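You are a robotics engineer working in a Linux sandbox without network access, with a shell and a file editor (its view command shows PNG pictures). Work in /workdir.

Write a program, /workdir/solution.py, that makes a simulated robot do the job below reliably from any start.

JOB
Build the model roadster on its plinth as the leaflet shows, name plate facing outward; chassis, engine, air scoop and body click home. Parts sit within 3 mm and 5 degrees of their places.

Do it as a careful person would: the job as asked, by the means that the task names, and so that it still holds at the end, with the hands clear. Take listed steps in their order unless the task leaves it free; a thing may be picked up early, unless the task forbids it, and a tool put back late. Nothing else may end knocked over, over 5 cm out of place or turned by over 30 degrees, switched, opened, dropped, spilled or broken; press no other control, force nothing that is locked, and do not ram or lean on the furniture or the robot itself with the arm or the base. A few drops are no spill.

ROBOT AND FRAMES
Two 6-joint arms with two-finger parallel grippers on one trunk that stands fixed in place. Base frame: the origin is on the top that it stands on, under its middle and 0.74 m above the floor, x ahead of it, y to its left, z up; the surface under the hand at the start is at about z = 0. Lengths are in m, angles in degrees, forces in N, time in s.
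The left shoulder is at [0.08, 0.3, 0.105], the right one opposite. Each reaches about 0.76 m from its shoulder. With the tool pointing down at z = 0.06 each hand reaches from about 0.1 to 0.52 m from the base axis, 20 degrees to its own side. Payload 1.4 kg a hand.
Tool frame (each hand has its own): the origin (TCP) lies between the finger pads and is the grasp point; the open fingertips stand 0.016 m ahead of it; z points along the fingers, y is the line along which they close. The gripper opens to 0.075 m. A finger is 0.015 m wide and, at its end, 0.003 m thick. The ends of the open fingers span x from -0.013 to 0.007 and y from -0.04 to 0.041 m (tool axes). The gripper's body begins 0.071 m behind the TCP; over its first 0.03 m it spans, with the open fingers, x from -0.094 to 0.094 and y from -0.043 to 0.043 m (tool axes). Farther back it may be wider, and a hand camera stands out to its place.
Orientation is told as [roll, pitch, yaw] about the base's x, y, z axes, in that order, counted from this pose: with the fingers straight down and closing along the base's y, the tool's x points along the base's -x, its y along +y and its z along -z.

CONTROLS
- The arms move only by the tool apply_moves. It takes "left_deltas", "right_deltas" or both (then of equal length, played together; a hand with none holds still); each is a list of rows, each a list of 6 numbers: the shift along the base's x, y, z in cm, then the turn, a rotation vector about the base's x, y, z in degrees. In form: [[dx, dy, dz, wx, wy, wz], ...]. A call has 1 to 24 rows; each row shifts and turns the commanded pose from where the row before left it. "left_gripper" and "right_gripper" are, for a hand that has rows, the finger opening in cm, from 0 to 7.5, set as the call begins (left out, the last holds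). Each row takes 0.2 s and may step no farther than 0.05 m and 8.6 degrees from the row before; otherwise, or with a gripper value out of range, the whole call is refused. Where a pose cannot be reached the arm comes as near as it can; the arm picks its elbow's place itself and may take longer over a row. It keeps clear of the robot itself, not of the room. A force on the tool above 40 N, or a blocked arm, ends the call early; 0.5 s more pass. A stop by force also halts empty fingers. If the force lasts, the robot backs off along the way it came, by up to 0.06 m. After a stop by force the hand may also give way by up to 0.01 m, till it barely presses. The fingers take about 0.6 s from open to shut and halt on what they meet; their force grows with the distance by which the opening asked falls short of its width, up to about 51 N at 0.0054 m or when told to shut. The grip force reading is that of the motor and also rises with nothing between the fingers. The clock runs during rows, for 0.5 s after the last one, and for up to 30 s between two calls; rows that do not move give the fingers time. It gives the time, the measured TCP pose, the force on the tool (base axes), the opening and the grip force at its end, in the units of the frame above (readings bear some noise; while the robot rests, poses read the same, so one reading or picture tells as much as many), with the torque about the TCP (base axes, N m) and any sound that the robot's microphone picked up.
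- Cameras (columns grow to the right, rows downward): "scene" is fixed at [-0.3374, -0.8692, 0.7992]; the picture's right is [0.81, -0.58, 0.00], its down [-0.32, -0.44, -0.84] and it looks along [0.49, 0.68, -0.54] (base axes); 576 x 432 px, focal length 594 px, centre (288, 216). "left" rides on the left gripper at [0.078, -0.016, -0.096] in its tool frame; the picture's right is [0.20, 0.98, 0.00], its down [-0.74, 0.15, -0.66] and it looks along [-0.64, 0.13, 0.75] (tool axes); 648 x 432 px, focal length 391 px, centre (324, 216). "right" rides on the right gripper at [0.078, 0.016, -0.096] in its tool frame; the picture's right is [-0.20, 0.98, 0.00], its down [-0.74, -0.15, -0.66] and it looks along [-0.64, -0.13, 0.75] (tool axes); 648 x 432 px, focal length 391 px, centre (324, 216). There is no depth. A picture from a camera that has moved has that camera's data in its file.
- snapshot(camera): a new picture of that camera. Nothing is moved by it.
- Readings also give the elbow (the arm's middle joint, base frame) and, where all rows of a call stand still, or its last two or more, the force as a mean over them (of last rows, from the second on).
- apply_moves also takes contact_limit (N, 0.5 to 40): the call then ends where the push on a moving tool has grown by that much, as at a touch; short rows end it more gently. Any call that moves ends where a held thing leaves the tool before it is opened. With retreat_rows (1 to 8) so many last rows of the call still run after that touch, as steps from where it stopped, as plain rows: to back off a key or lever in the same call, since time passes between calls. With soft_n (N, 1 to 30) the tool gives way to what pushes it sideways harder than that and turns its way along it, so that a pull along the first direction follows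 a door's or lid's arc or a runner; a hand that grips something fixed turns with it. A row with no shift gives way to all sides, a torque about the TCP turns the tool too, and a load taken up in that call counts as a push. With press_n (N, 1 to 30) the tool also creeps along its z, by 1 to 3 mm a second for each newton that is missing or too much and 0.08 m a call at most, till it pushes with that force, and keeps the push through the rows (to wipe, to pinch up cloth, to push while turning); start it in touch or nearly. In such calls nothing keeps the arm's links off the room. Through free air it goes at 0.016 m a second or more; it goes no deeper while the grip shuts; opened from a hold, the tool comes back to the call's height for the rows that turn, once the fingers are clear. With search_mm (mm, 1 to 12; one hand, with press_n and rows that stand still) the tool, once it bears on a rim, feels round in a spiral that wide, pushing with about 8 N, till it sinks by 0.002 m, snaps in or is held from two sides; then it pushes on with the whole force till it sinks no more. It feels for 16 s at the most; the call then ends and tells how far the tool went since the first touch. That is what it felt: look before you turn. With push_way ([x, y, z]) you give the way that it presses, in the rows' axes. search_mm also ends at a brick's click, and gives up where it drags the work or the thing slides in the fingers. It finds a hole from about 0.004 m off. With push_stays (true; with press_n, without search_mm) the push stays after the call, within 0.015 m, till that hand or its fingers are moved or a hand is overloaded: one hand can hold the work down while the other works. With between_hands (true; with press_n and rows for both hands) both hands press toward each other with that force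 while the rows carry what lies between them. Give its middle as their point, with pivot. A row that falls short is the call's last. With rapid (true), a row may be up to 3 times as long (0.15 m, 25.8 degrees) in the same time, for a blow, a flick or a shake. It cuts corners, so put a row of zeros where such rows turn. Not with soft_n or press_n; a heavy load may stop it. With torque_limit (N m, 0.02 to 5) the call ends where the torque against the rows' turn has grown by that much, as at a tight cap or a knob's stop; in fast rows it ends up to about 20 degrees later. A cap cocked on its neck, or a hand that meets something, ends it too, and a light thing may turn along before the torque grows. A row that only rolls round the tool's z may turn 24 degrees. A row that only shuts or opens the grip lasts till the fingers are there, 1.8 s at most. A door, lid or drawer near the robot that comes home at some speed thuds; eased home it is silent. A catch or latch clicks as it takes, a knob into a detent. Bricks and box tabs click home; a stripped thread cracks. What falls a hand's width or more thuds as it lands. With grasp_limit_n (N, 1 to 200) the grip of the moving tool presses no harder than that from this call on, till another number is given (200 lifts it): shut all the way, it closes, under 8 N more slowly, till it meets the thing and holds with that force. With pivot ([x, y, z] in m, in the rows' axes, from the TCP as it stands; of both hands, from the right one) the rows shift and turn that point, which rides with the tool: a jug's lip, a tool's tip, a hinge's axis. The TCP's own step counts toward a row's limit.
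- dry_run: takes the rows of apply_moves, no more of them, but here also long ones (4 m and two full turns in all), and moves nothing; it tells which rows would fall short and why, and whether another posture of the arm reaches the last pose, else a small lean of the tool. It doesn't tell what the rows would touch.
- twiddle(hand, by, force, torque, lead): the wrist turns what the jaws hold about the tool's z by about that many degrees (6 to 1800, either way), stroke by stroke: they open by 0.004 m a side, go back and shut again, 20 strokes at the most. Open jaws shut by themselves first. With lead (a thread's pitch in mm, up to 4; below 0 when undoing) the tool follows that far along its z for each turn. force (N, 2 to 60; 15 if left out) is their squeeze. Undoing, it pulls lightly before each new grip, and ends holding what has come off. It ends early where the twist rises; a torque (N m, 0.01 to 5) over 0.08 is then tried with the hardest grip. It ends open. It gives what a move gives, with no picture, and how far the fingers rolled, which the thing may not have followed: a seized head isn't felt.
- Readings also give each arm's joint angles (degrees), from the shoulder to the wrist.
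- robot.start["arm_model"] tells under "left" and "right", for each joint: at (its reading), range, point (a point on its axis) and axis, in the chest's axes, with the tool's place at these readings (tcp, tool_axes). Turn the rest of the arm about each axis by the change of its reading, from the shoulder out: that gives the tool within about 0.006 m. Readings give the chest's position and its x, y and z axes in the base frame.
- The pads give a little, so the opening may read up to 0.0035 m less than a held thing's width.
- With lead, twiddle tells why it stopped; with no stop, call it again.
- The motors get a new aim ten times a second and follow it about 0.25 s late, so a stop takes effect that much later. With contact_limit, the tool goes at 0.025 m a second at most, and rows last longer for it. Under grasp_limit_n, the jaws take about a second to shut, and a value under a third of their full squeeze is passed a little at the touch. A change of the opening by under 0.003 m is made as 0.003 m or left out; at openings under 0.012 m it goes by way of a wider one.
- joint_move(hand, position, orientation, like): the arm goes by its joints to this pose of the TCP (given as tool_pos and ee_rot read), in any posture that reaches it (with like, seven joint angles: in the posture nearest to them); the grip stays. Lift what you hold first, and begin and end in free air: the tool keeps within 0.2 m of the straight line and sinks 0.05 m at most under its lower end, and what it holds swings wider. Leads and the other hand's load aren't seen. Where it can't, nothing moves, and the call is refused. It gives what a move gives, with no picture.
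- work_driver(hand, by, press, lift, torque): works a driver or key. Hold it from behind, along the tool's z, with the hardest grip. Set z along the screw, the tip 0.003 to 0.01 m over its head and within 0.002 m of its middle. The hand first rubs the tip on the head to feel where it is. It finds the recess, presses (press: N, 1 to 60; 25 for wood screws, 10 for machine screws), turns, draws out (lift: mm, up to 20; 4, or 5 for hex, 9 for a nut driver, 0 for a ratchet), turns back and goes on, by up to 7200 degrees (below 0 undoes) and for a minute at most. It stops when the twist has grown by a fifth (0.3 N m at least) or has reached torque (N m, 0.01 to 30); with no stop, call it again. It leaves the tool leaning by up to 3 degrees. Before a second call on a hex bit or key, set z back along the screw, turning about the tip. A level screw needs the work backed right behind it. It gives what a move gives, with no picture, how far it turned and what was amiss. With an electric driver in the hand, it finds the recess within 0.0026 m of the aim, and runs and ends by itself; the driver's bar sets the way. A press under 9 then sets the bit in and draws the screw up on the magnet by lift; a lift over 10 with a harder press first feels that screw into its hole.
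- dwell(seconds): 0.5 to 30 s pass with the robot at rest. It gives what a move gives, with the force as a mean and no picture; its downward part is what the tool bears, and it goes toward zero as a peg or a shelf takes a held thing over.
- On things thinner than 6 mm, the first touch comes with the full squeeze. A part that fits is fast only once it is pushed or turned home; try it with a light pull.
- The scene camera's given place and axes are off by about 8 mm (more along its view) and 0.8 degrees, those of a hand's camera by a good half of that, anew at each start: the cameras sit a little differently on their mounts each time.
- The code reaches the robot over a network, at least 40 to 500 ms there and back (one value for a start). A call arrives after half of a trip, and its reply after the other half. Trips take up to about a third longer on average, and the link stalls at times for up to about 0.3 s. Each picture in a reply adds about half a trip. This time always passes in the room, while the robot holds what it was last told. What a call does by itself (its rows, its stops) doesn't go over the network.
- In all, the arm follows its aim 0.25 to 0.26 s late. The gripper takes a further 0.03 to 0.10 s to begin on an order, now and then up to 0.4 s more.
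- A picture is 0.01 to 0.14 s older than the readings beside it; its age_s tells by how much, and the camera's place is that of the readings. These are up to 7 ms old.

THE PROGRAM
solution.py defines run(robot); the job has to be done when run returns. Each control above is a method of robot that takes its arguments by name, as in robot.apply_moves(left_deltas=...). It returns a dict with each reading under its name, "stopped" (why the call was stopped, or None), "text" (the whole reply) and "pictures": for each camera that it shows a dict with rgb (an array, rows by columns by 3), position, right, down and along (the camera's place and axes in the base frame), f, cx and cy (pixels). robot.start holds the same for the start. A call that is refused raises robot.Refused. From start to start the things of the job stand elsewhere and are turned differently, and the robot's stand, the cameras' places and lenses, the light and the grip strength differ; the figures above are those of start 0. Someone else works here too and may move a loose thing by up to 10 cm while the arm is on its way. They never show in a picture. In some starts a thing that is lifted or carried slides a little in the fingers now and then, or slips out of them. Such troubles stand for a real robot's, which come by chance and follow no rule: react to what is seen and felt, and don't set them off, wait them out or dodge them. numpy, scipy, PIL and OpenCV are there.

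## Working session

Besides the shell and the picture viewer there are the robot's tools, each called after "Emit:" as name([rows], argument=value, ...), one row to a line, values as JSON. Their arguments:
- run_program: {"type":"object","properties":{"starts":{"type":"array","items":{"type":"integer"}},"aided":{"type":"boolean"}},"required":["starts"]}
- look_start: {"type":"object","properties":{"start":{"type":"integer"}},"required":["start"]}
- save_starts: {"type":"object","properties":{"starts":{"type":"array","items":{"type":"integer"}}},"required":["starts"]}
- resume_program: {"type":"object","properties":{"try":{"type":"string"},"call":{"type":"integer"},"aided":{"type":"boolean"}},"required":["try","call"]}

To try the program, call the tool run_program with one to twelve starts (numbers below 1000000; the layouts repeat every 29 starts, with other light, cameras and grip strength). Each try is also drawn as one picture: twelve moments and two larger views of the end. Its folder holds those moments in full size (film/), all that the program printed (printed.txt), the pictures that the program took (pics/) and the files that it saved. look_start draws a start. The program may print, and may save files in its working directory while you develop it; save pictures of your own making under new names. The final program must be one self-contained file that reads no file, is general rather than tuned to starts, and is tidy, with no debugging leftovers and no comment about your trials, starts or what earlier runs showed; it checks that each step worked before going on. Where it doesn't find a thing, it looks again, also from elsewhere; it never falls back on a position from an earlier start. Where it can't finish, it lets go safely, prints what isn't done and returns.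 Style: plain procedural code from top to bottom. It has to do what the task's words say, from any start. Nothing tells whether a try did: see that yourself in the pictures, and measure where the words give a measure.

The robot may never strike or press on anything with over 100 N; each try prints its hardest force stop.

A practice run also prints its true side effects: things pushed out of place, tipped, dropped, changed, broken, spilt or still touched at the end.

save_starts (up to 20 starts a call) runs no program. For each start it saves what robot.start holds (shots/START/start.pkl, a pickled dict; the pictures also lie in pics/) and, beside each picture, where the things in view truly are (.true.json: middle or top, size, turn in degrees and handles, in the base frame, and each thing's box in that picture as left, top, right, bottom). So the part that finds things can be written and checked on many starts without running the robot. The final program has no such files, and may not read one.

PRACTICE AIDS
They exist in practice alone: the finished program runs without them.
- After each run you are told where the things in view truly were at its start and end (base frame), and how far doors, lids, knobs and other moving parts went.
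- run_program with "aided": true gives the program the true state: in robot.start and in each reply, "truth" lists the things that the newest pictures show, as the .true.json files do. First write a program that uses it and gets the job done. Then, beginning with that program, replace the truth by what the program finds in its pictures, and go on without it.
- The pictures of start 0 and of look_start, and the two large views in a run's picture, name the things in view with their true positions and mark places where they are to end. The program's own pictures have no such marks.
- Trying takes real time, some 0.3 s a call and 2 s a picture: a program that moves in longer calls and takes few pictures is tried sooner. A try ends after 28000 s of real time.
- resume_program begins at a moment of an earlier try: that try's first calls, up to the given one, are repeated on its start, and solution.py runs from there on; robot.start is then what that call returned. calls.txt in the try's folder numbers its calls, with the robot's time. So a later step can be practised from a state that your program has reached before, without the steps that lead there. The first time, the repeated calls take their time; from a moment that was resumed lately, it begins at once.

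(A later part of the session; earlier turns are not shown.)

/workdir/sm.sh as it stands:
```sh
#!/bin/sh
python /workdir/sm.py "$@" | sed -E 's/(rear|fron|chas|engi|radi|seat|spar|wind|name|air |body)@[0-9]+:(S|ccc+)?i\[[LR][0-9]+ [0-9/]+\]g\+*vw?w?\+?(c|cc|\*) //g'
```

Emit:
run_program(starts=[45,48,49,52,53,55,56,57,65,80])

```text
start 45: the program ran to its end; ended at 1254 s after 627 calls; force stops 0; side effects: none; picture: runs/027_start45/film.png
truly, at the start (base frame, m): model plinth middle [0.317, -0.054, 0.019], turned 1.0 degrees; thin-tyred axle middle [0.386, 0.254, 0.022], turned 0.0 degrees; fat-tyred axle middle [0.384, 0.13, 0.025], turned 0.0 degrees; model radiator middle [0.458, 0.115, 0.021], turned 180.0 degrees; bucket seat middle [0.415, -0.23, 0.022], turned -116.0 degrees; bucket seat middle [0.473, -0.45, 0.019], turned -84.0 degrees; spare wheel middle [0.393, -0.397, 0.015], turned -86.0 degrees; model windscreen middle [0.457, -0.273, 0.02], turned -176.0 degrees; name plate middle [0.465, -0.377, 0.019], turned -86.0 degrees; model chassis middle [0.273, 0.161, 0.019], turned 131.0 degrees; model engine middle [0.478, 0.246, 0.017], turned -128.0 degrees; air scoop middle [0.276, 0.048, 0.008], turned -114.0 degrees; roadster body middle [0.263, -0.236, 0.021], turned -29.0 degrees; coach parts board middle [0.383, -0.333, 0.008], turned -86.0 degrees; chassis parts board middle [0.38, 0.19, 0.005], turned -90.0 degrees; flannel middle [0.326, 0.45, 0.016], its own corners [[0.442, 0.5, 0.001], [0.378, 0.417, 0.001], [0.248, 0.381, 0.001], [0.252, 0.531, 0.001]], 33% lying open
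truly, at the end (base frame, m): model plinth middle [0.317, -0.054, 0.019], turned 1.0 degrees; thin-tyred axle middle [0.382, -0.044, 0.03], turned 1.0 degrees; fat-tyred axle middle [0.26, -0.046, 0.033], turned 2.0 degrees; model radiator middle [0.398, -0.045, 0.057], turned 2.0 degrees; bucket seat middle [0.287, -0.035, 0.063], turned 2.0 degrees; bucket seat middle [0.287, -0.058, 0.063], turned 1.0 degrees; spare wheel middle [0.254, -0.047, 0.073], turned 21.0 degrees; model windscreen middle [0.322, -0.046, 0.073], turned -179.0 degrees; name plate middle [0.318, -0.112, 0.027], turned 1.0 degrees; model chassis middle [0.321, -0.046, 0.041], turned 1.0 degrees; model engine middle [0.368, -0.045, 0.053], turned 1.0 degrees; air scoop middle [0.367, -0.045, 0.067], turned 2.0 degrees; roadster body middle [0.287, -0.047, 0.059], turned 1.0 degrees; flannel middle [0.326, 0.45, 0.016], its own corners [[0.442, 0.5, 0.001], [0.378, 0.417, 0.001], [0.248, 0.381, 0.001], [0.252, 0.531, 0.001]], 33% lying open; coach parts board middle [0.382, -0.333, 0.008], turned -86.0 degrees; chassis parts board middle [0.379, 0.19, 0.005], turned -90.0 degrees
The roadster is built.

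start 48: the program ran to its end; ended at 1194 s after 631 calls; force stops 0; side effects: none; picture: runs/027_start48/film.png
truly, at the start (base frame, m): model plinth middle [0.27, -0.09, 0.019], turned -25.0 degrees; thin-tyred axle middle [0.336, 0.254, 0.022], turned 0.0 degrees; fat-tyred axle middle [0.334, 0.13, 0.025], turned 0.0 degrees; model radiator middle [0.413, 0.141, 0.021], turned 2.0 degrees; bucket seat middle [0.371, -0.231, 0.022], turned 26.0 degrees; bucket seat middle [0.298, -0.333, 0.022], turned 172.0 degrees; spare wheel middle [0.335, -0.405, 0.015], turned -90.0 degrees; model windscreen middle [0.408, -0.285, 0.02], turned 180.0 degrees; name plate middle [0.408, -0.39, 0.019], turned -90.0 degrees; model chassis middle [0.214, 0.23, 0.018], turned -38.0 degrees; model engine middle [0.4, 0.224, 0.017], turned 86.0 degrees; air scoop middle [0.281, 0.046, 0.008], turned 23.0 degrees; roadster body middle [0.227, -0.271, 0.023], turned -90.0 degrees; coach parts board middle [0.33, -0.34, 0.008], turned -90.0 degrees; chassis parts board middle [0.33, 0.19, 0.005], turned -90.0 degrees; roadster leaflet middle [0.555, -0.14, 0.133], turned -90.0 degrees
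truly, at the end (base frame, m): model plinth middle [0.27, -0.09, 0.019], turned -25.0 degrees; thin-tyred axle middle [0.333, -0.111, 0.03], turned 155.0 degrees; fat-tyred axle middle [0.22, -0.057, 0.033], turned -25.0 degrees; model radiator middle [0.347, -0.117, 0.057], turned -25.0 degrees; bucket seat middle [0.251, -0.06, 0.063], turned -26.0 degrees; bucket seat middle [0.241, -0.08, 0.063], turned -24.0 degrees; spare wheel middle [0.216, -0.056, 0.073], turned -12.0 degrees; model windscreen middle [0.278, -0.085, 0.073], turned -25.0 degrees; name plate middle [0.246, -0.143, 0.027], turned -25.0 degrees; model chassis middle [0.277, -0.084, 0.041], turned -25.0 degrees; model engine middle [0.32, -0.105, 0.053], turned -25.0 degrees; air scoop middle [0.318, -0.104, 0.067], turned -25.0 degrees; roadster body middle [0.246, -0.07, 0.059], turned -25.0 degrees; flannel middle [0.276, 0.45, 0.016], its own corners [[0.392, 0.5, 0.001], [0.328, 0.417, 0.001], [0.198, 0.381, 0.001], [0.202, 0.531, 0.001]], 33% lying open; coach parts board middle [0.33, -0.34, 0.008], turned -90.0 degrees; chassis parts board middle [0.329, 0.19, 0.005], turned -90.0 degrees
The roadster is built.

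start 49: the program ran to its end; ended at 1209 s after 540 calls; force stops 0; side effects: none; picture: runs/027_start49/film.png
truly, at the start (base frame, m): model plinth middle [0.299, 0.073, 0.019], turned -87.0 degrees; thin-tyred axle middle [0.336, 0.404, 0.022], turned 0.0 degrees; fat-tyred axle middle [0.334, 0.28, 0.025], turned 0.0 degrees; model radiator middle [0.422, 0.255, 0.021], turned 68.0 degrees; bucket seat middle [0.427, -0.314, 0.019], turned -69.0 degrees; spare wheel middle [0.335, -0.255, 0.015], turned -90.0 degrees; model windscreen middle [0.408, -0.135, 0.02], turned -180.0 degrees; name plate middle [0.408, -0.24, 0.019], turned -90.0 degrees; model chassis middle [0.26, 0.336, 0.019], turned -90.0 degrees; model engine middle [0.408, 0.414, 0.017], turned -90.0 degrees; air scoop middle [0.439, 0.198, 0.008], turned -25.0 degrees; roadster body middle [0.217, -0.131, 0.023], turned -50.0 degrees; chassis parts board middle [0.33, 0.34, 0.005], turned -90.0 degrees; coach parts board middle [0.33, -0.19, 0.008], turned -90.0 degrees; roadster leaflet middle [0.571, 0.059, 0.133], turned -91.0 degrees; flannel middle [0.276, 0.6, 0.016], its own corners [[0.392, 0.65, 0.001], [0.328, 0.567, 0.001], [0.198, 0.531, 0.001], [0.202, 0.681, 0.001]], 33% lying open
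truly, at the end (base frame, m): model plinth middle [0.299, 0.073, 0.019], turned -88.0 degrees; thin-tyred axle middle [0.31, 0.007, 0.03], turned 93.0 degrees; fat-tyred axle middle [0.304, 0.132, 0.033], turned -88.0 degrees; model radiator middle [0.31, -0.008, 0.057], turned -87.0 degrees; bucket seat middle [0.317, 0.103, 0.063], turned -89.0 degrees; bucket seat middle [0.294, 0.102, 0.063], turned -88.0 degrees; spare wheel middle [0.304, 0.136, 0.073], turned -107.0 degrees; model windscreen middle [0.307, 0.068, 0.073], turned 92.0 degrees; name plate middle [0.241, 0.071, 0.027], turned -87.0 degrees; model chassis middle [0.307, 0.069, 0.041], turned -88.0 degrees; model engine middle [0.309, 0.022, 0.053], turned -87.0 degrees; air scoop middle [0.309, 0.023, 0.067], turned -87.0 degrees; roadster body middle [0.305, 0.103, 0.059], turned -88.0 degrees; flannel middle [0.276, 0.6, 0.016], its own corners [[0.392, 0.65, 0.001], [0.328, 0.567, 0.001], [0.197, 0.53, 0.001], [0.202, 0.681, 0.001]], 33% lying open; chassis parts board middle [0.33, 0.34, 0.005], turned -90.0 degrees; orange t-shirt middle [0.065, -0.666, 0.026], its own corners (two of the hem, then the upper outer ends) [[-0.024, -0.619, 0.002], [0.093, -0.737, 0.002], [0.112, -0.715, 0.016], [0.043, -0.592, 0.001]], the middle of its top edge [0.173, -0.73, 0.008], 20% lying open
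The roadster is built.

start 52: the program ran to its end; ended at 1617 s after 729 calls; force stops 0; side effects: none; picture: runs/027_start52/film.png
truly, at the start (base frame, m): model plinth middle [0.349, 0.048, 0.019], turned 11.0 degrees; thin-tyred axle middle [0.339, 0.397, 0.022], turned 7.0 degrees; fat-tyred axle middle [0.32, 0.135, 0.019], turned 95.0 degrees; model radiator middle [0.413, 0.226, 0.021], turned 104.0 degrees; bucket seat middle [0.4, -0.204, 0.022], turned 5.0 degrees; spare wheel middle [0.372, -0.254, 0.015], turned -90.0 degrees; model windscreen middle [0.445, -0.134, 0.02], turned -180.0 degrees; name plate middle [0.445, -0.239, 0.019], turned -90.0 degrees; model chassis middle [0.272, 0.321, 0.019], turned -83.0 degrees; model engine middle [0.444, 0.425, 0.017], turned -106.0 degrees; air scoop middle [0.388, 0.382, 0.014], turned -5.0 degrees; roadster body middle [0.299, -0.238, 0.023], turned 75.0 degrees; chassis parts board middle [0.341, 0.333, 0.005], turned -83.0 degrees; coach parts board middle [0.367, -0.189, 0.008], turned -90.0 degrees; roadster leaflet middle [0.606, 0.081, 0.133], turned -87.0 degrees; flannel middle [0.326, 0.6, 0.016], its own corners [[0.442, 0.65, 0.001], [0.378, 0.567, 0.001], [0.248, 0.531, 0.001], [0.252, 0.681, 0.001]], 33% lying open
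truly, at the end (base frame, m): model plinth middle [0.35, 0.048, 0.019], turned 12.0 degrees; thin-tyred axle middle [0.412, 0.07, 0.03], turned 12.0 degrees; fat-tyred axle middle [0.292, 0.042, 0.033], turned 12.0 degrees; model radiator middle [0.428, 0.072, 0.057], turned 12.0 degrees; bucket seat middle [0.317, 0.061, 0.063], turned 13.0 degrees; bucket seat middle [0.321, 0.038, 0.063], turned 12.0 degrees; spare wheel middle [0.286, 0.043, 0.073], turned 57.0 degrees; model windscreen middle [0.353, 0.057, 0.073], turned -168.0 degrees; name plate middle [0.361, -0.009, 0.027], turned 12.0 degrees; model chassis middle [0.352, 0.057, 0.041], turned 12.0 degrees; model engine middle [0.398, 0.066, 0.053], turned 12.0 degrees; air scoop middle [0.397, 0.066, 0.067], turned 12.0 degrees; roadster body middle [0.319, 0.05, 0.059], turned 12.0 degrees; flannel middle [0.326, 0.6, 0.016], its own corners [[0.442, 0.65, 0.001], [0.378, 0.567, 0.001], [0.248, 0.531, 0.001], [0.252, 0.681, 0.001]], 33% lying open; chassis parts board middle [0.341, 0.333, 0.005], turned -83.0 degrees; orange t-shirt middle [0.115, -0.666, 0.026], its own corners (two of the hem, then the upper outer ends) [[0.026, -0.619, 0.002], [0.143, -0.737, 0.002], [0.162, -0.715, 0.016], [0.093, -0.592, 0.001]], the middle of its top edge [0.223, -0.73, 0.008], 20% lying open
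The roadster is built.

start 53: the program ran to its end; ended at 1133 s after 569 calls; force stops 0; side effects: none; picture: runs/027_start53/film.png
truly, at the start (base frame, m): model plinth middle [0.276, 0.031, 0.019], turned -90.0 degrees; thin-tyred axle middle [0.321, 0.367, 0.022], turned 2.0 degrees; fat-tyred axle middle [0.352, 0.225, 0.025], turned 173.0 degrees; model radiator middle [0.399, 0.231, 0.021], turned -178.0 degrees; bucket seat middle [0.281, -0.305, 0.022], turned -120.0 degrees; spare wheel middle [0.344, -0.309, 0.015], turned -93.0 degrees; model windscreen middle [0.423, -0.193, 0.02], turned 177.0 degrees; name plate middle [0.418, -0.298, 0.019], turned -93.0 degrees; model chassis middle [0.248, 0.296, 0.019], turned -88.0 degrees; model engine middle [0.391, 0.351, 0.017], turned -105.0 degrees; air scoop middle [0.439, 0.194, 0.012], turned -51.0 degrees; roadster body middle [0.242, -0.175, 0.023], turned -170.0 degrees; chassis parts board middle [0.318, 0.303, 0.005], turned -88.0 degrees; coach parts board middle [0.343, -0.244, 0.008], turned -93.0 degrees; flannel middle [0.276, 0.55, 0.016], its own corners [[0.392, 0.6, 0.001], [0.328, 0.517, 0.001], [0.198, 0.481, 0.001], [0.202, 0.631, 0.001]], 33% lying open; roadster leaflet middle [0.57, 0.02, 0.133], turned -90.0 degrees
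truly, at the end (base frame, m): model plinth middle [0.276, 0.031, 0.019], turned -90.0 degrees; thin-tyred axle middle [0.282, -0.036, 0.03], turned 90.0 degrees; fat-tyred axle middle [0.283, 0.088, 0.033], turned -90.0 degrees; model radiator middle [0.283, -0.05, 0.057], turned -90.0 degrees; bucket seat middle [0.295, 0.06, 0.063], turned -89.0 degrees; bucket seat middle [0.272, 0.061, 0.063], turned -90.0 degrees; spare wheel middle [0.283, 0.094, 0.073], turned 45.0 degrees; model windscreen middle [0.284, 0.025, 0.073], turned 89.0 degrees; name plate middle [0.217, 0.031, 0.027], turned -90.0 degrees; model chassis middle [0.283, 0.027, 0.041], turned -90.0 degrees; model engine middle [0.283, -0.021, 0.053], turned -91.0 degrees; air scoop middle [0.283, -0.019, 0.068], turned -89.0 degrees; roadster body middle [0.284, 0.061, 0.059], turned -90.0 degrees; flannel middle [0.276, 0.55, 0.016], its own corners [[0.392, 0.6, 0.001], [0.328, 0.517, 0.001], [0.197, 0.481, 0.001], [0.202, 0.631, 0.001]], 33% lying open; chassis parts board middle [0.318, 0.303, 0.005], turned -88.0 degrees; coach parts board middle [0.345, -0.245, 0.008], turned -93.0 degrees
The roadster is built.

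start 55: the program ran to its end; ended at 1237 s after 603 calls; force stops 0; side effects: none; picture: runs/027_start55/film.png
truly, at the start (base frame, m): model plinth middle [0.298, 0.061, 0.019], turned -167.0 degrees; thin-tyred axle middle [0.336, 0.404, 0.022], turned 0.0 degrees; fat-tyred axle middle [0.334, 0.28, 0.025], turned 0.0 degrees; model radiator middle [0.403, 0.242, 0.021], turned -114.0 degrees; bucket seat middle [0.3, -0.063, 0.016], turned 22.0 degrees; bucket seat middle [0.302, -0.307, 0.021], turned 40.0 degrees; spare wheel middle [0.335, -0.255, 0.015], turned -90.0 degrees; model windscreen middle [0.408, -0.135, 0.02], turned 180.0 degrees; name plate middle [0.408, -0.24, 0.019], turned -90.0 degrees; model chassis middle [0.247, 0.39, 0.019], turned -81.0 degrees; model engine middle [0.408, 0.414, 0.017], turned -90.0 degrees; air scoop middle [0.409, 0.367, 0.014], turned 0.0 degrees; roadster body middle [0.231, -0.157, 0.023], turned -16.0 degrees; chassis parts board middle [0.33, 0.34, 0.005], turned -90.0 degrees; coach parts board middle [0.33, -0.19, 0.008], turned -90.0 degrees; roadster leaflet middle [0.558, 0.09, 0.133], turned -92.0 degrees
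truly, at the end (base frame, m): model plinth middle [0.298, 0.061, 0.019], turned -167.0 degrees; thin-tyred axle middle [0.236, 0.039, 0.03], turned 13.0 degrees; fat-tyred axle middle [0.356, 0.067, 0.033], turned 13.0 degrees; bucket seat middle [0.331, 0.049, 0.063], turned -167.0 degrees; bucket seat middle [0.326, 0.072, 0.063], turned -167.0 degrees; spare wheel middle [0.361, 0.068, 0.073], turned -150.0 degrees; model windscreen middle [0.294, 0.052, 0.073], turned -167.0 degrees; name plate middle [0.285, 0.118, 0.027], turned -167.0 degrees; model chassis middle [0.296, 0.053, 0.041], turned -167.0 degrees; model engine middle [0.249, 0.042, 0.053], turned -167.0 degrees; air scoop middle [0.251, 0.042, 0.067], turned -167.0 degrees; roadster body middle [0.329, 0.06, 0.059], turned -167.0 degrees; flannel middle [0.276, 0.6, 0.016], its own corners [[0.392, 0.65, 0.001], [0.328, 0.567, 0.001], [0.198, 0.531, 0.001], [0.202, 0.681, 0.001]], 33% lying open; chassis parts board middle [0.329, 0.34, 0.005], turned -90.0 degrees; orange t-shirt middle [0.065, -0.666, 0.026], its own corners (two of the hem, then the upper outer ends) [[-0.024, -0.619, 0.002], [0.093, -0.737, 0.002], [0.112, -0.715, 0.016], [0.043, -0.592, 0.001]], the middle of its top edge [0.173, -0.73, 0.008], 20% lying open; coach parts board middle [0.33, -0.19, 0.008], turned -88.0 degrees
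The roadster is built.

start 56: the program ran to its end; ended at 1141 s after 596 calls; force stops 0; side effects: none; picture: runs/027_start56/film.png
truly, at the start (base frame, m): model plinth middle [0.299, 0.109, 0.019], turned 95.0 degrees; thin-tyred axle middle [0.386, 0.454, 0.022], turned 0.0 degrees; fat-tyred axle middle [0.384, 0.33, 0.025], turned 0.0 degrees; model radiator middle [0.482, 0.245, 0.015], turned -44.0 degrees; bucket seat middle [0.419, -0.041, 0.022], turned 36.0 degrees; bucket seat middle [0.43, -0.093, 0.022], turned -65.0 degrees; spare wheel middle [0.397, -0.218, 0.015], turned -88.0 degrees; model windscreen middle [0.467, -0.096, 0.02], turned -178.0 degrees; name plate middle [0.47, -0.201, 0.019], turned -88.0 degrees; model chassis middle [0.264, 0.439, 0.018], turned 113.0 degrees; model engine middle [0.495, 0.446, 0.016], turned 154.0 degrees; air scoop middle [0.458, 0.39, 0.014], turned -90.0 degrees; roadster body middle [0.298, -0.236, 0.023], turned -39.0 degrees; chassis parts board middle [0.38, 0.39, 0.005], turned -90.0 degrees; coach parts board middle [0.39, -0.154, 0.008], turned -88.0 degrees; roadster leaflet middle [0.621, 0.137, 0.133], turned -89.0 degrees
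truly, at the end (base frame, m): model plinth middle [0.299, 0.109, 0.019], turned 95.0 degrees; thin-tyred axle middle [0.287, 0.174, 0.03], turned -85.0 degrees; fat-tyred axle middle [0.295, 0.051, 0.033], turned -85.0 degrees; model radiator middle [0.285, 0.189, 0.057], turned 95.0 degrees; bucket seat middle [0.283, 0.078, 0.063], turned 94.0 degrees; bucket seat middle [0.306, 0.08, 0.063], turned 94.0 degrees; spare wheel middle [0.297, 0.045, 0.073], turned -158.0 degrees; model windscreen middle [0.292, 0.113, 0.073], turned 95.0 degrees; name plate middle [0.358, 0.114, 0.027], turned 94.0 degrees; model chassis middle [0.292, 0.112, 0.041], turned 95.0 degrees; model engine middle [0.288, 0.159, 0.053], turned 95.0 degrees; air scoop middle [0.288, 0.158, 0.067], turned 95.0 degrees; roadster body middle [0.294, 0.078, 0.059], turned 95.0 degrees; chassis parts board middle [0.379, 0.39, 0.005], turned -90.0 degrees; orange t-shirt middle [0.115, -0.616, 0.026], its own corners (two of the hem, then the upper outer ends) [[0.026, -0.569, 0.002], [0.143, -0.687, 0.002], [0.162, -0.665, 0.016], [0.093, -0.542, 0.001]], the middle of its top edge [0.223, -0.68, 0.008], 20% lying open; flannel middle [0.326, 0.65, 0.015], its own corners [[0.442, 0.7, 0.001], [0.378, 0.617, 0.001], [0.245, 0.571, 0.002], [0.252, 0.731, 0.001]], 34% lying open
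The roadster is built.

start 57: the program ran to its end; ended at 1729 s after 765 calls; force stops 0; side effects: none; picture: runs/027_start57/film.png
truly, at the start (base frame, m): model plinth middle [0.33, 0.012, 0.019], turned -99.0 degrees; thin-tyred axle middle [0.336, 0.354, 0.022], turned 0.0 degrees; fat-tyred axle middle [0.334, 0.23, 0.025], turned 0.0 degrees; model radiator middle [0.42, 0.18, 0.021], turned 129.0 degrees; bucket seat middle [0.358, -0.158, 0.022], turned -29.0 degrees; bucket seat middle [0.276, -0.349, 0.022], turned 25.0 degrees; spare wheel middle [0.348, -0.312, 0.015], turned -90.0 degrees; model windscreen middle [0.42, -0.192, 0.02], turned -180.0 degrees; name plate middle [0.421, -0.297, 0.019], turned -90.0 degrees; model chassis middle [0.26, 0.286, 0.019], turned -90.0 degrees; model engine middle [0.436, 0.351, 0.017], turned -110.0 degrees; air scoop middle [0.405, 0.269, 0.014], turned -102.0 degrees; roadster body middle [0.241, -0.238, 0.023], turned -7.0 degrees; chassis parts board middle [0.33, 0.29, 0.005], turned -90.0 degrees; coach parts board middle [0.343, -0.247, 0.008], turned -90.0 degrees; flannel middle [0.276, 0.55, 0.016], its own corners [[0.392, 0.6, 0.001], [0.328, 0.517, 0.001], [0.198, 0.481, 0.001], [0.202, 0.631, 0.001]], 33% lying open
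truly, at the end (base frame, m): model plinth middle [0.33, 0.012, 0.019], turned -99.0 degrees; thin-tyred axle middle [0.327, -0.054, 0.03], turned 81.0 degrees; fat-tyred axle middle [0.346, 0.068, 0.033], turned -99.0 degrees; model radiator middle [0.325, -0.069, 0.057], turned -99.0 degrees; bucket seat middle [0.353, 0.039, 0.063], turned -98.0 degrees; bucket seat middle [0.33, 0.042, 0.063], turned -98.0 degrees; spare wheel middle [0.346, 0.073, 0.073], turned 71.0 degrees; model windscreen middle [0.336, 0.006, 0.073], turned 81.0 degrees; name plate middle [0.272, 0.021, 0.027], turned -99.0 degrees; model chassis middle [0.336, 0.007, 0.041], turned -99.0 degrees; model engine middle [0.329, -0.04, 0.053], turned -99.0 degrees; air scoop middle [0.33, -0.038, 0.067], turned -98.0 degrees; roadster body middle [0.342, 0.041, 0.059], turned -99.0 degrees; flannel middle [0.274, 0.548, 0.015], its own corners [[0.392, 0.6, 0.001], [0.328, 0.517, 0.001], [0.193, 0.473, 0.001], [0.202, 0.631, 0.001]], 35% lying open; chassis parts board middle [0.33, 0.29, 0.005], turned -90.0 degrees; coach parts board middle [0.342, -0.247, 0.008], turned -90.0 degrees
The roadster is built.

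start 65: the program ran to its end; ended at 1296 s after 687 calls; force stops 0; side effects: none; picture: runs/027_start65/film.png
truly, at the start (base frame, m): model plinth middle [0.306, 0.068, 0.019], turned 147.0 degrees; thin-tyred axle middle [0.384, 0.408, 0.022], turned -1.0 degrees; fat-tyred axle middle [0.285, 0.347, 0.025], turned 169.0 degrees; model radiator middle [0.441, 0.294, 0.021], turned 168.0 degrees; bucket seat middle [0.392, -0.053, 0.014], turned -106.0 degrees; bucket seat middle [0.275, -0.092, 0.022], turned 45.0 degrees; spare wheel middle [0.38, -0.257, 0.015], turned -92.0 degrees; model windscreen middle [0.458, -0.141, 0.02], turned 178.0 degrees; name plate middle [0.453, -0.246, 0.019], turned -92.0 degrees; model chassis middle [0.256, 0.245, 0.018], turned 171.0 degrees; model engine middle [0.496, 0.401, 0.015], turned -72.0 degrees; air scoop middle [0.277, 0.421, 0.014], turned 158.0 degrees; roadster body middle [0.271, -0.21, 0.023], turned 26.0 degrees; chassis parts board middle [0.377, 0.344, 0.005], turned -91.0 degrees; coach parts board middle [0.378, -0.192, 0.008], turned -92.0 degrees; roadster leaflet middle [0.609, 0.11, 0.133], turned -90.0 degrees
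truly, at the end (base frame, m): model plinth middle [0.306, 0.068, 0.019], turned 147.0 degrees; thin-tyred axle middle [0.247, 0.098, 0.03], turned 147.0 degrees; fat-tyred axle middle [0.351, 0.03, 0.033], turned -33.0 degrees; model radiator middle [0.234, 0.106, 0.057], turned 147.0 degrees; bucket seat middle [0.333, 0.055, 0.063], turned 146.0 degrees; bucket seat middle [0.32, 0.036, 0.063], turned 147.0 degrees; spare wheel middle [0.355, 0.028, 0.073], turned -79.0 degrees; model windscreen middle [0.298, 0.065, 0.073], turned 147.0 degrees; name plate middle [0.338, 0.117, 0.027], turned 147.0 degrees; model chassis middle [0.299, 0.064, 0.041], turned 147.0 degrees; model engine middle [0.259, 0.09, 0.053], turned 147.0 degrees; air scoop middle [0.26, 0.089, 0.067], turned 147.0 degrees; roadster body middle [0.327, 0.046, 0.059], turned 147.0 degrees; flannel middle [0.326, 0.6, 0.016], its own corners [[0.442, 0.65, 0.001], [0.378, 0.567, 0.001], [0.246, 0.53, 0.002], [0.252, 0.681, 0.001]], 33% lying open; chassis parts board middle [0.379, 0.345, 0.005], turned -92.0 degrees; orange t-shirt middle [0.115, -0.666, 0.026], its own corners (two of the hem, then the upper outer ends) [[0.026, -0.619, 0.002], [0.143, -0.737, 0.002], [0.162, -0.715, 0.016], [0.093, -0.592, 0.001]], the middle of its top edge [0.223, -0.73, 0.008], 20% lying open
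The roadster is built.

start 80: the program ran to its end; ended at 1891 s after 948 calls; force stops 0; side effects: none; picture: runs/027_start80/film.png
truly, at the start (base frame, m): model plinth middle [0.366, 0.079, 0.019], turned -98.0 degrees; thin-tyred axle middle [0.336, 0.404, 0.022], turned 0.0 degrees; fat-tyred axle middle [0.334, 0.28, 0.025], turned 0.0 degrees; model radiator middle [0.392, 0.372, 0.021], turned -87.0 degrees; bucket seat middle [0.413, -0.33, 0.01], turned 0.0 degrees; spare wheel middle [0.335, -0.255, 0.015], turned -90.0 degrees; model windscreen middle [0.408, -0.135, 0.02], turned 180.0 degrees; name plate middle [0.408, -0.24, 0.019], turned -90.0 degrees; model chassis middle [0.26, 0.336, 0.019], turned -90.0 degrees; model engine middle [0.42, 0.29, 0.017], turned 45.0 degrees; air scoop middle [0.446, 0.233, 0.012], turned -116.0 degrees; roadster body middle [0.218, -0.159, 0.023], turned 52.0 degrees; chassis parts board middle [0.33, 0.34, 0.005], turned -90.0 degrees; coach parts board middle [0.33, -0.19, 0.008], turned -90.0 degrees; roadster leaflet middle [0.57, 0.07, 0.133], turned -90.0 degrees; flannel middle [0.276, 0.6, 0.016], its own corners [[0.392, 0.65, 0.001], [0.328, 0.567, 0.001], [0.198, 0.531, 0.001], [0.202, 0.681, 0.001]], 33% lying open
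truly, at the end (base frame, m): model plinth middle [0.365, 0.079, 0.019], turned -98.0 degrees; thin-tyred axle middle [0.362, 0.012, 0.03], turned 82.0 degrees; fat-tyred axle middle [0.38, 0.135, 0.033], turned 82.0 degrees; model radiator middle [0.361, -0.003, 0.057], turned -98.0 degrees; bucket seat middle [0.388, 0.105, 0.063], turned -99.0 degrees; bucket seat middle [0.365, 0.109, 0.063], turned -99.0 degrees; spare wheel middle [0.381, 0.14, 0.073], turned 7.0 degrees; model windscreen middle [0.372, 0.072, 0.073], turned -98.0 degrees; name plate middle [0.307, 0.088, 0.027], turned -99.0 degrees; model chassis middle [0.372, 0.074, 0.041], turned -98.0 degrees; model engine middle [0.365, 0.027, 0.053], turned -98.0 degrees; air scoop middle [0.366, 0.028, 0.067], turned -98.0 degrees; roadster body middle [0.377, 0.108, 0.059], turned -98.0 degrees; flannel middle [0.276, 0.6, 0.015], its own corners [[0.392, 0.65, 0.001], [0.328, 0.567, 0.001], [0.195, 0.527, 0.004], [0.202, 0.681, 0.001]], 33% lying open; chassis parts board middle [0.329, 0.332, 0.005], turned -89.0 degrees; orange t-shirt middle [0.065, -0.666, 0.026], its own corners (two of the hem, then the upper outer ends) [[-0.024, -0.619, 0.002], [0.093, -0.737, 0.002], [0.112, -0.715, 0.016], [0.043, -0.592, 0.001]], the middle of its top edge [0.173, -0.73, 0.008], 20% lying open
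The roadster is built.
```

```bash
cd /workdir && ./sm.sh 027 && wc -l src/*.py dev/tail.py
```

```text
027_start45 engi@221:i[L~36 0/0]gi[R36 7/7]gv* radi@287:i[L~11 7/7]gi[R30 15/15]gvwc name@610:i[R4 0/0]g++vwww+vw+cc ccccccc END 626c 152p 275s
027_start48 air @317:iSi[R14 0/0]gvw* seat@419:i[R7 15/14]gvwww+vwcc spar@519:i[R30 0/0]gvwwwc cccccc END 630c 154p 269s
027_start49 chas@149:i[L50 0/0]gv*w air @260:ii[L22 7/7]gv* body@396:ccci[L58 12/7]gv*r wind@491:i[R4 16/14]i[R4 15/14]g++v+c cccccc END 539c 136p 258s
027_start52 chas@149:i[L50 0/0]gvwww* engi@229:ii[L~35 9/22]gii[L36 7/8]gv* seat@370:i[R7 15/14]gvwww+vwcc body@573:ccci[R58 7/7]gScccci[R58 7/7]gvwwrr+v* cccccc END 728c 176p 301s
027_start53 air @277:i[L22 29/44]gvwww+vw*{272 'heard: pop'] None} cccccccc END 568c 134p 252s
027_start55 air @256:i[L14 0/0]gvww*r body@443:ccci[R~58 0/0]gcccci[L58 7/7]gv* cccccccc END 602c 145p 234s
027_start56 chas@138:i[L50 5/0]gv*w radi@242:i[L~11 7/7]gi[L30 0/0]gvc seat@382:i[R~7 7/7]gi[L7 7/7]gvwc name@577:i[R4 22/22]g++vwww+c ccccccc END 595c 144p 229s
027_start57 radi@256:i[L~11 7/7]gi[R30 0/0]gvc body@607:ccci[R~58 0/0]gcccci[L58 7/7]g{440 'stopped in row 11 (left hand): the held thing left the }Sccci[R58 2/7]gSccci[R58 2/7]gv* cccccccc END 764c 200p 322s
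027_start65 engi@192:i[L35 9/22]gvwww* seat@335:i[L~20 15/14]gi[R7 14/14]gvwc seat@405:i[L~20 52/37]gi[L7 7/7]gvc body@500:cccci[R~58 0/0]gcccci[L58 7/7]gv* name@669:i[R~4 0/0]g+v+ii[R54 22/22]gvc ccccccc END 686c 163p 324s
027_start80 chas@154:i[L50 0/0]gvw*w engi@218:i[L36 7/7]gvrr+v* air @308:i[L22 27/44]gvwww+vw* seat@432:i[R~7 37/52]gi[L7 22/22]gvcc body@492:cccci[L58 6/7]gvr* wind@871:i[R48 9/21]gSi[R~48 2/30]gi[R~48 2/30]gi[R48 37/52]gv{686 'stopped in row 4 (right hand): the held thing left the }wSii[L~48 16/14]gi[L48 37/52]gi[L48 37/52]{816 'stopped in row 5 (left hand): the held thing left the t}gi[L48 37/52]gvwc ccccccccc END 947c 213p 472s
   229 src/10_geom.py
   183 src/20_parts.py
   133 src/30_fit.py
   157 src/40_arm.py
   124 src/45_move.py
   104 src/50_see.py
   140 src/55_colour.py
   319 src/60_find.py
   249 src/70_plan.py
   189 src/80_look.py
   326 src/90_work.py
    64 dev/tail.py
  2217 total
```

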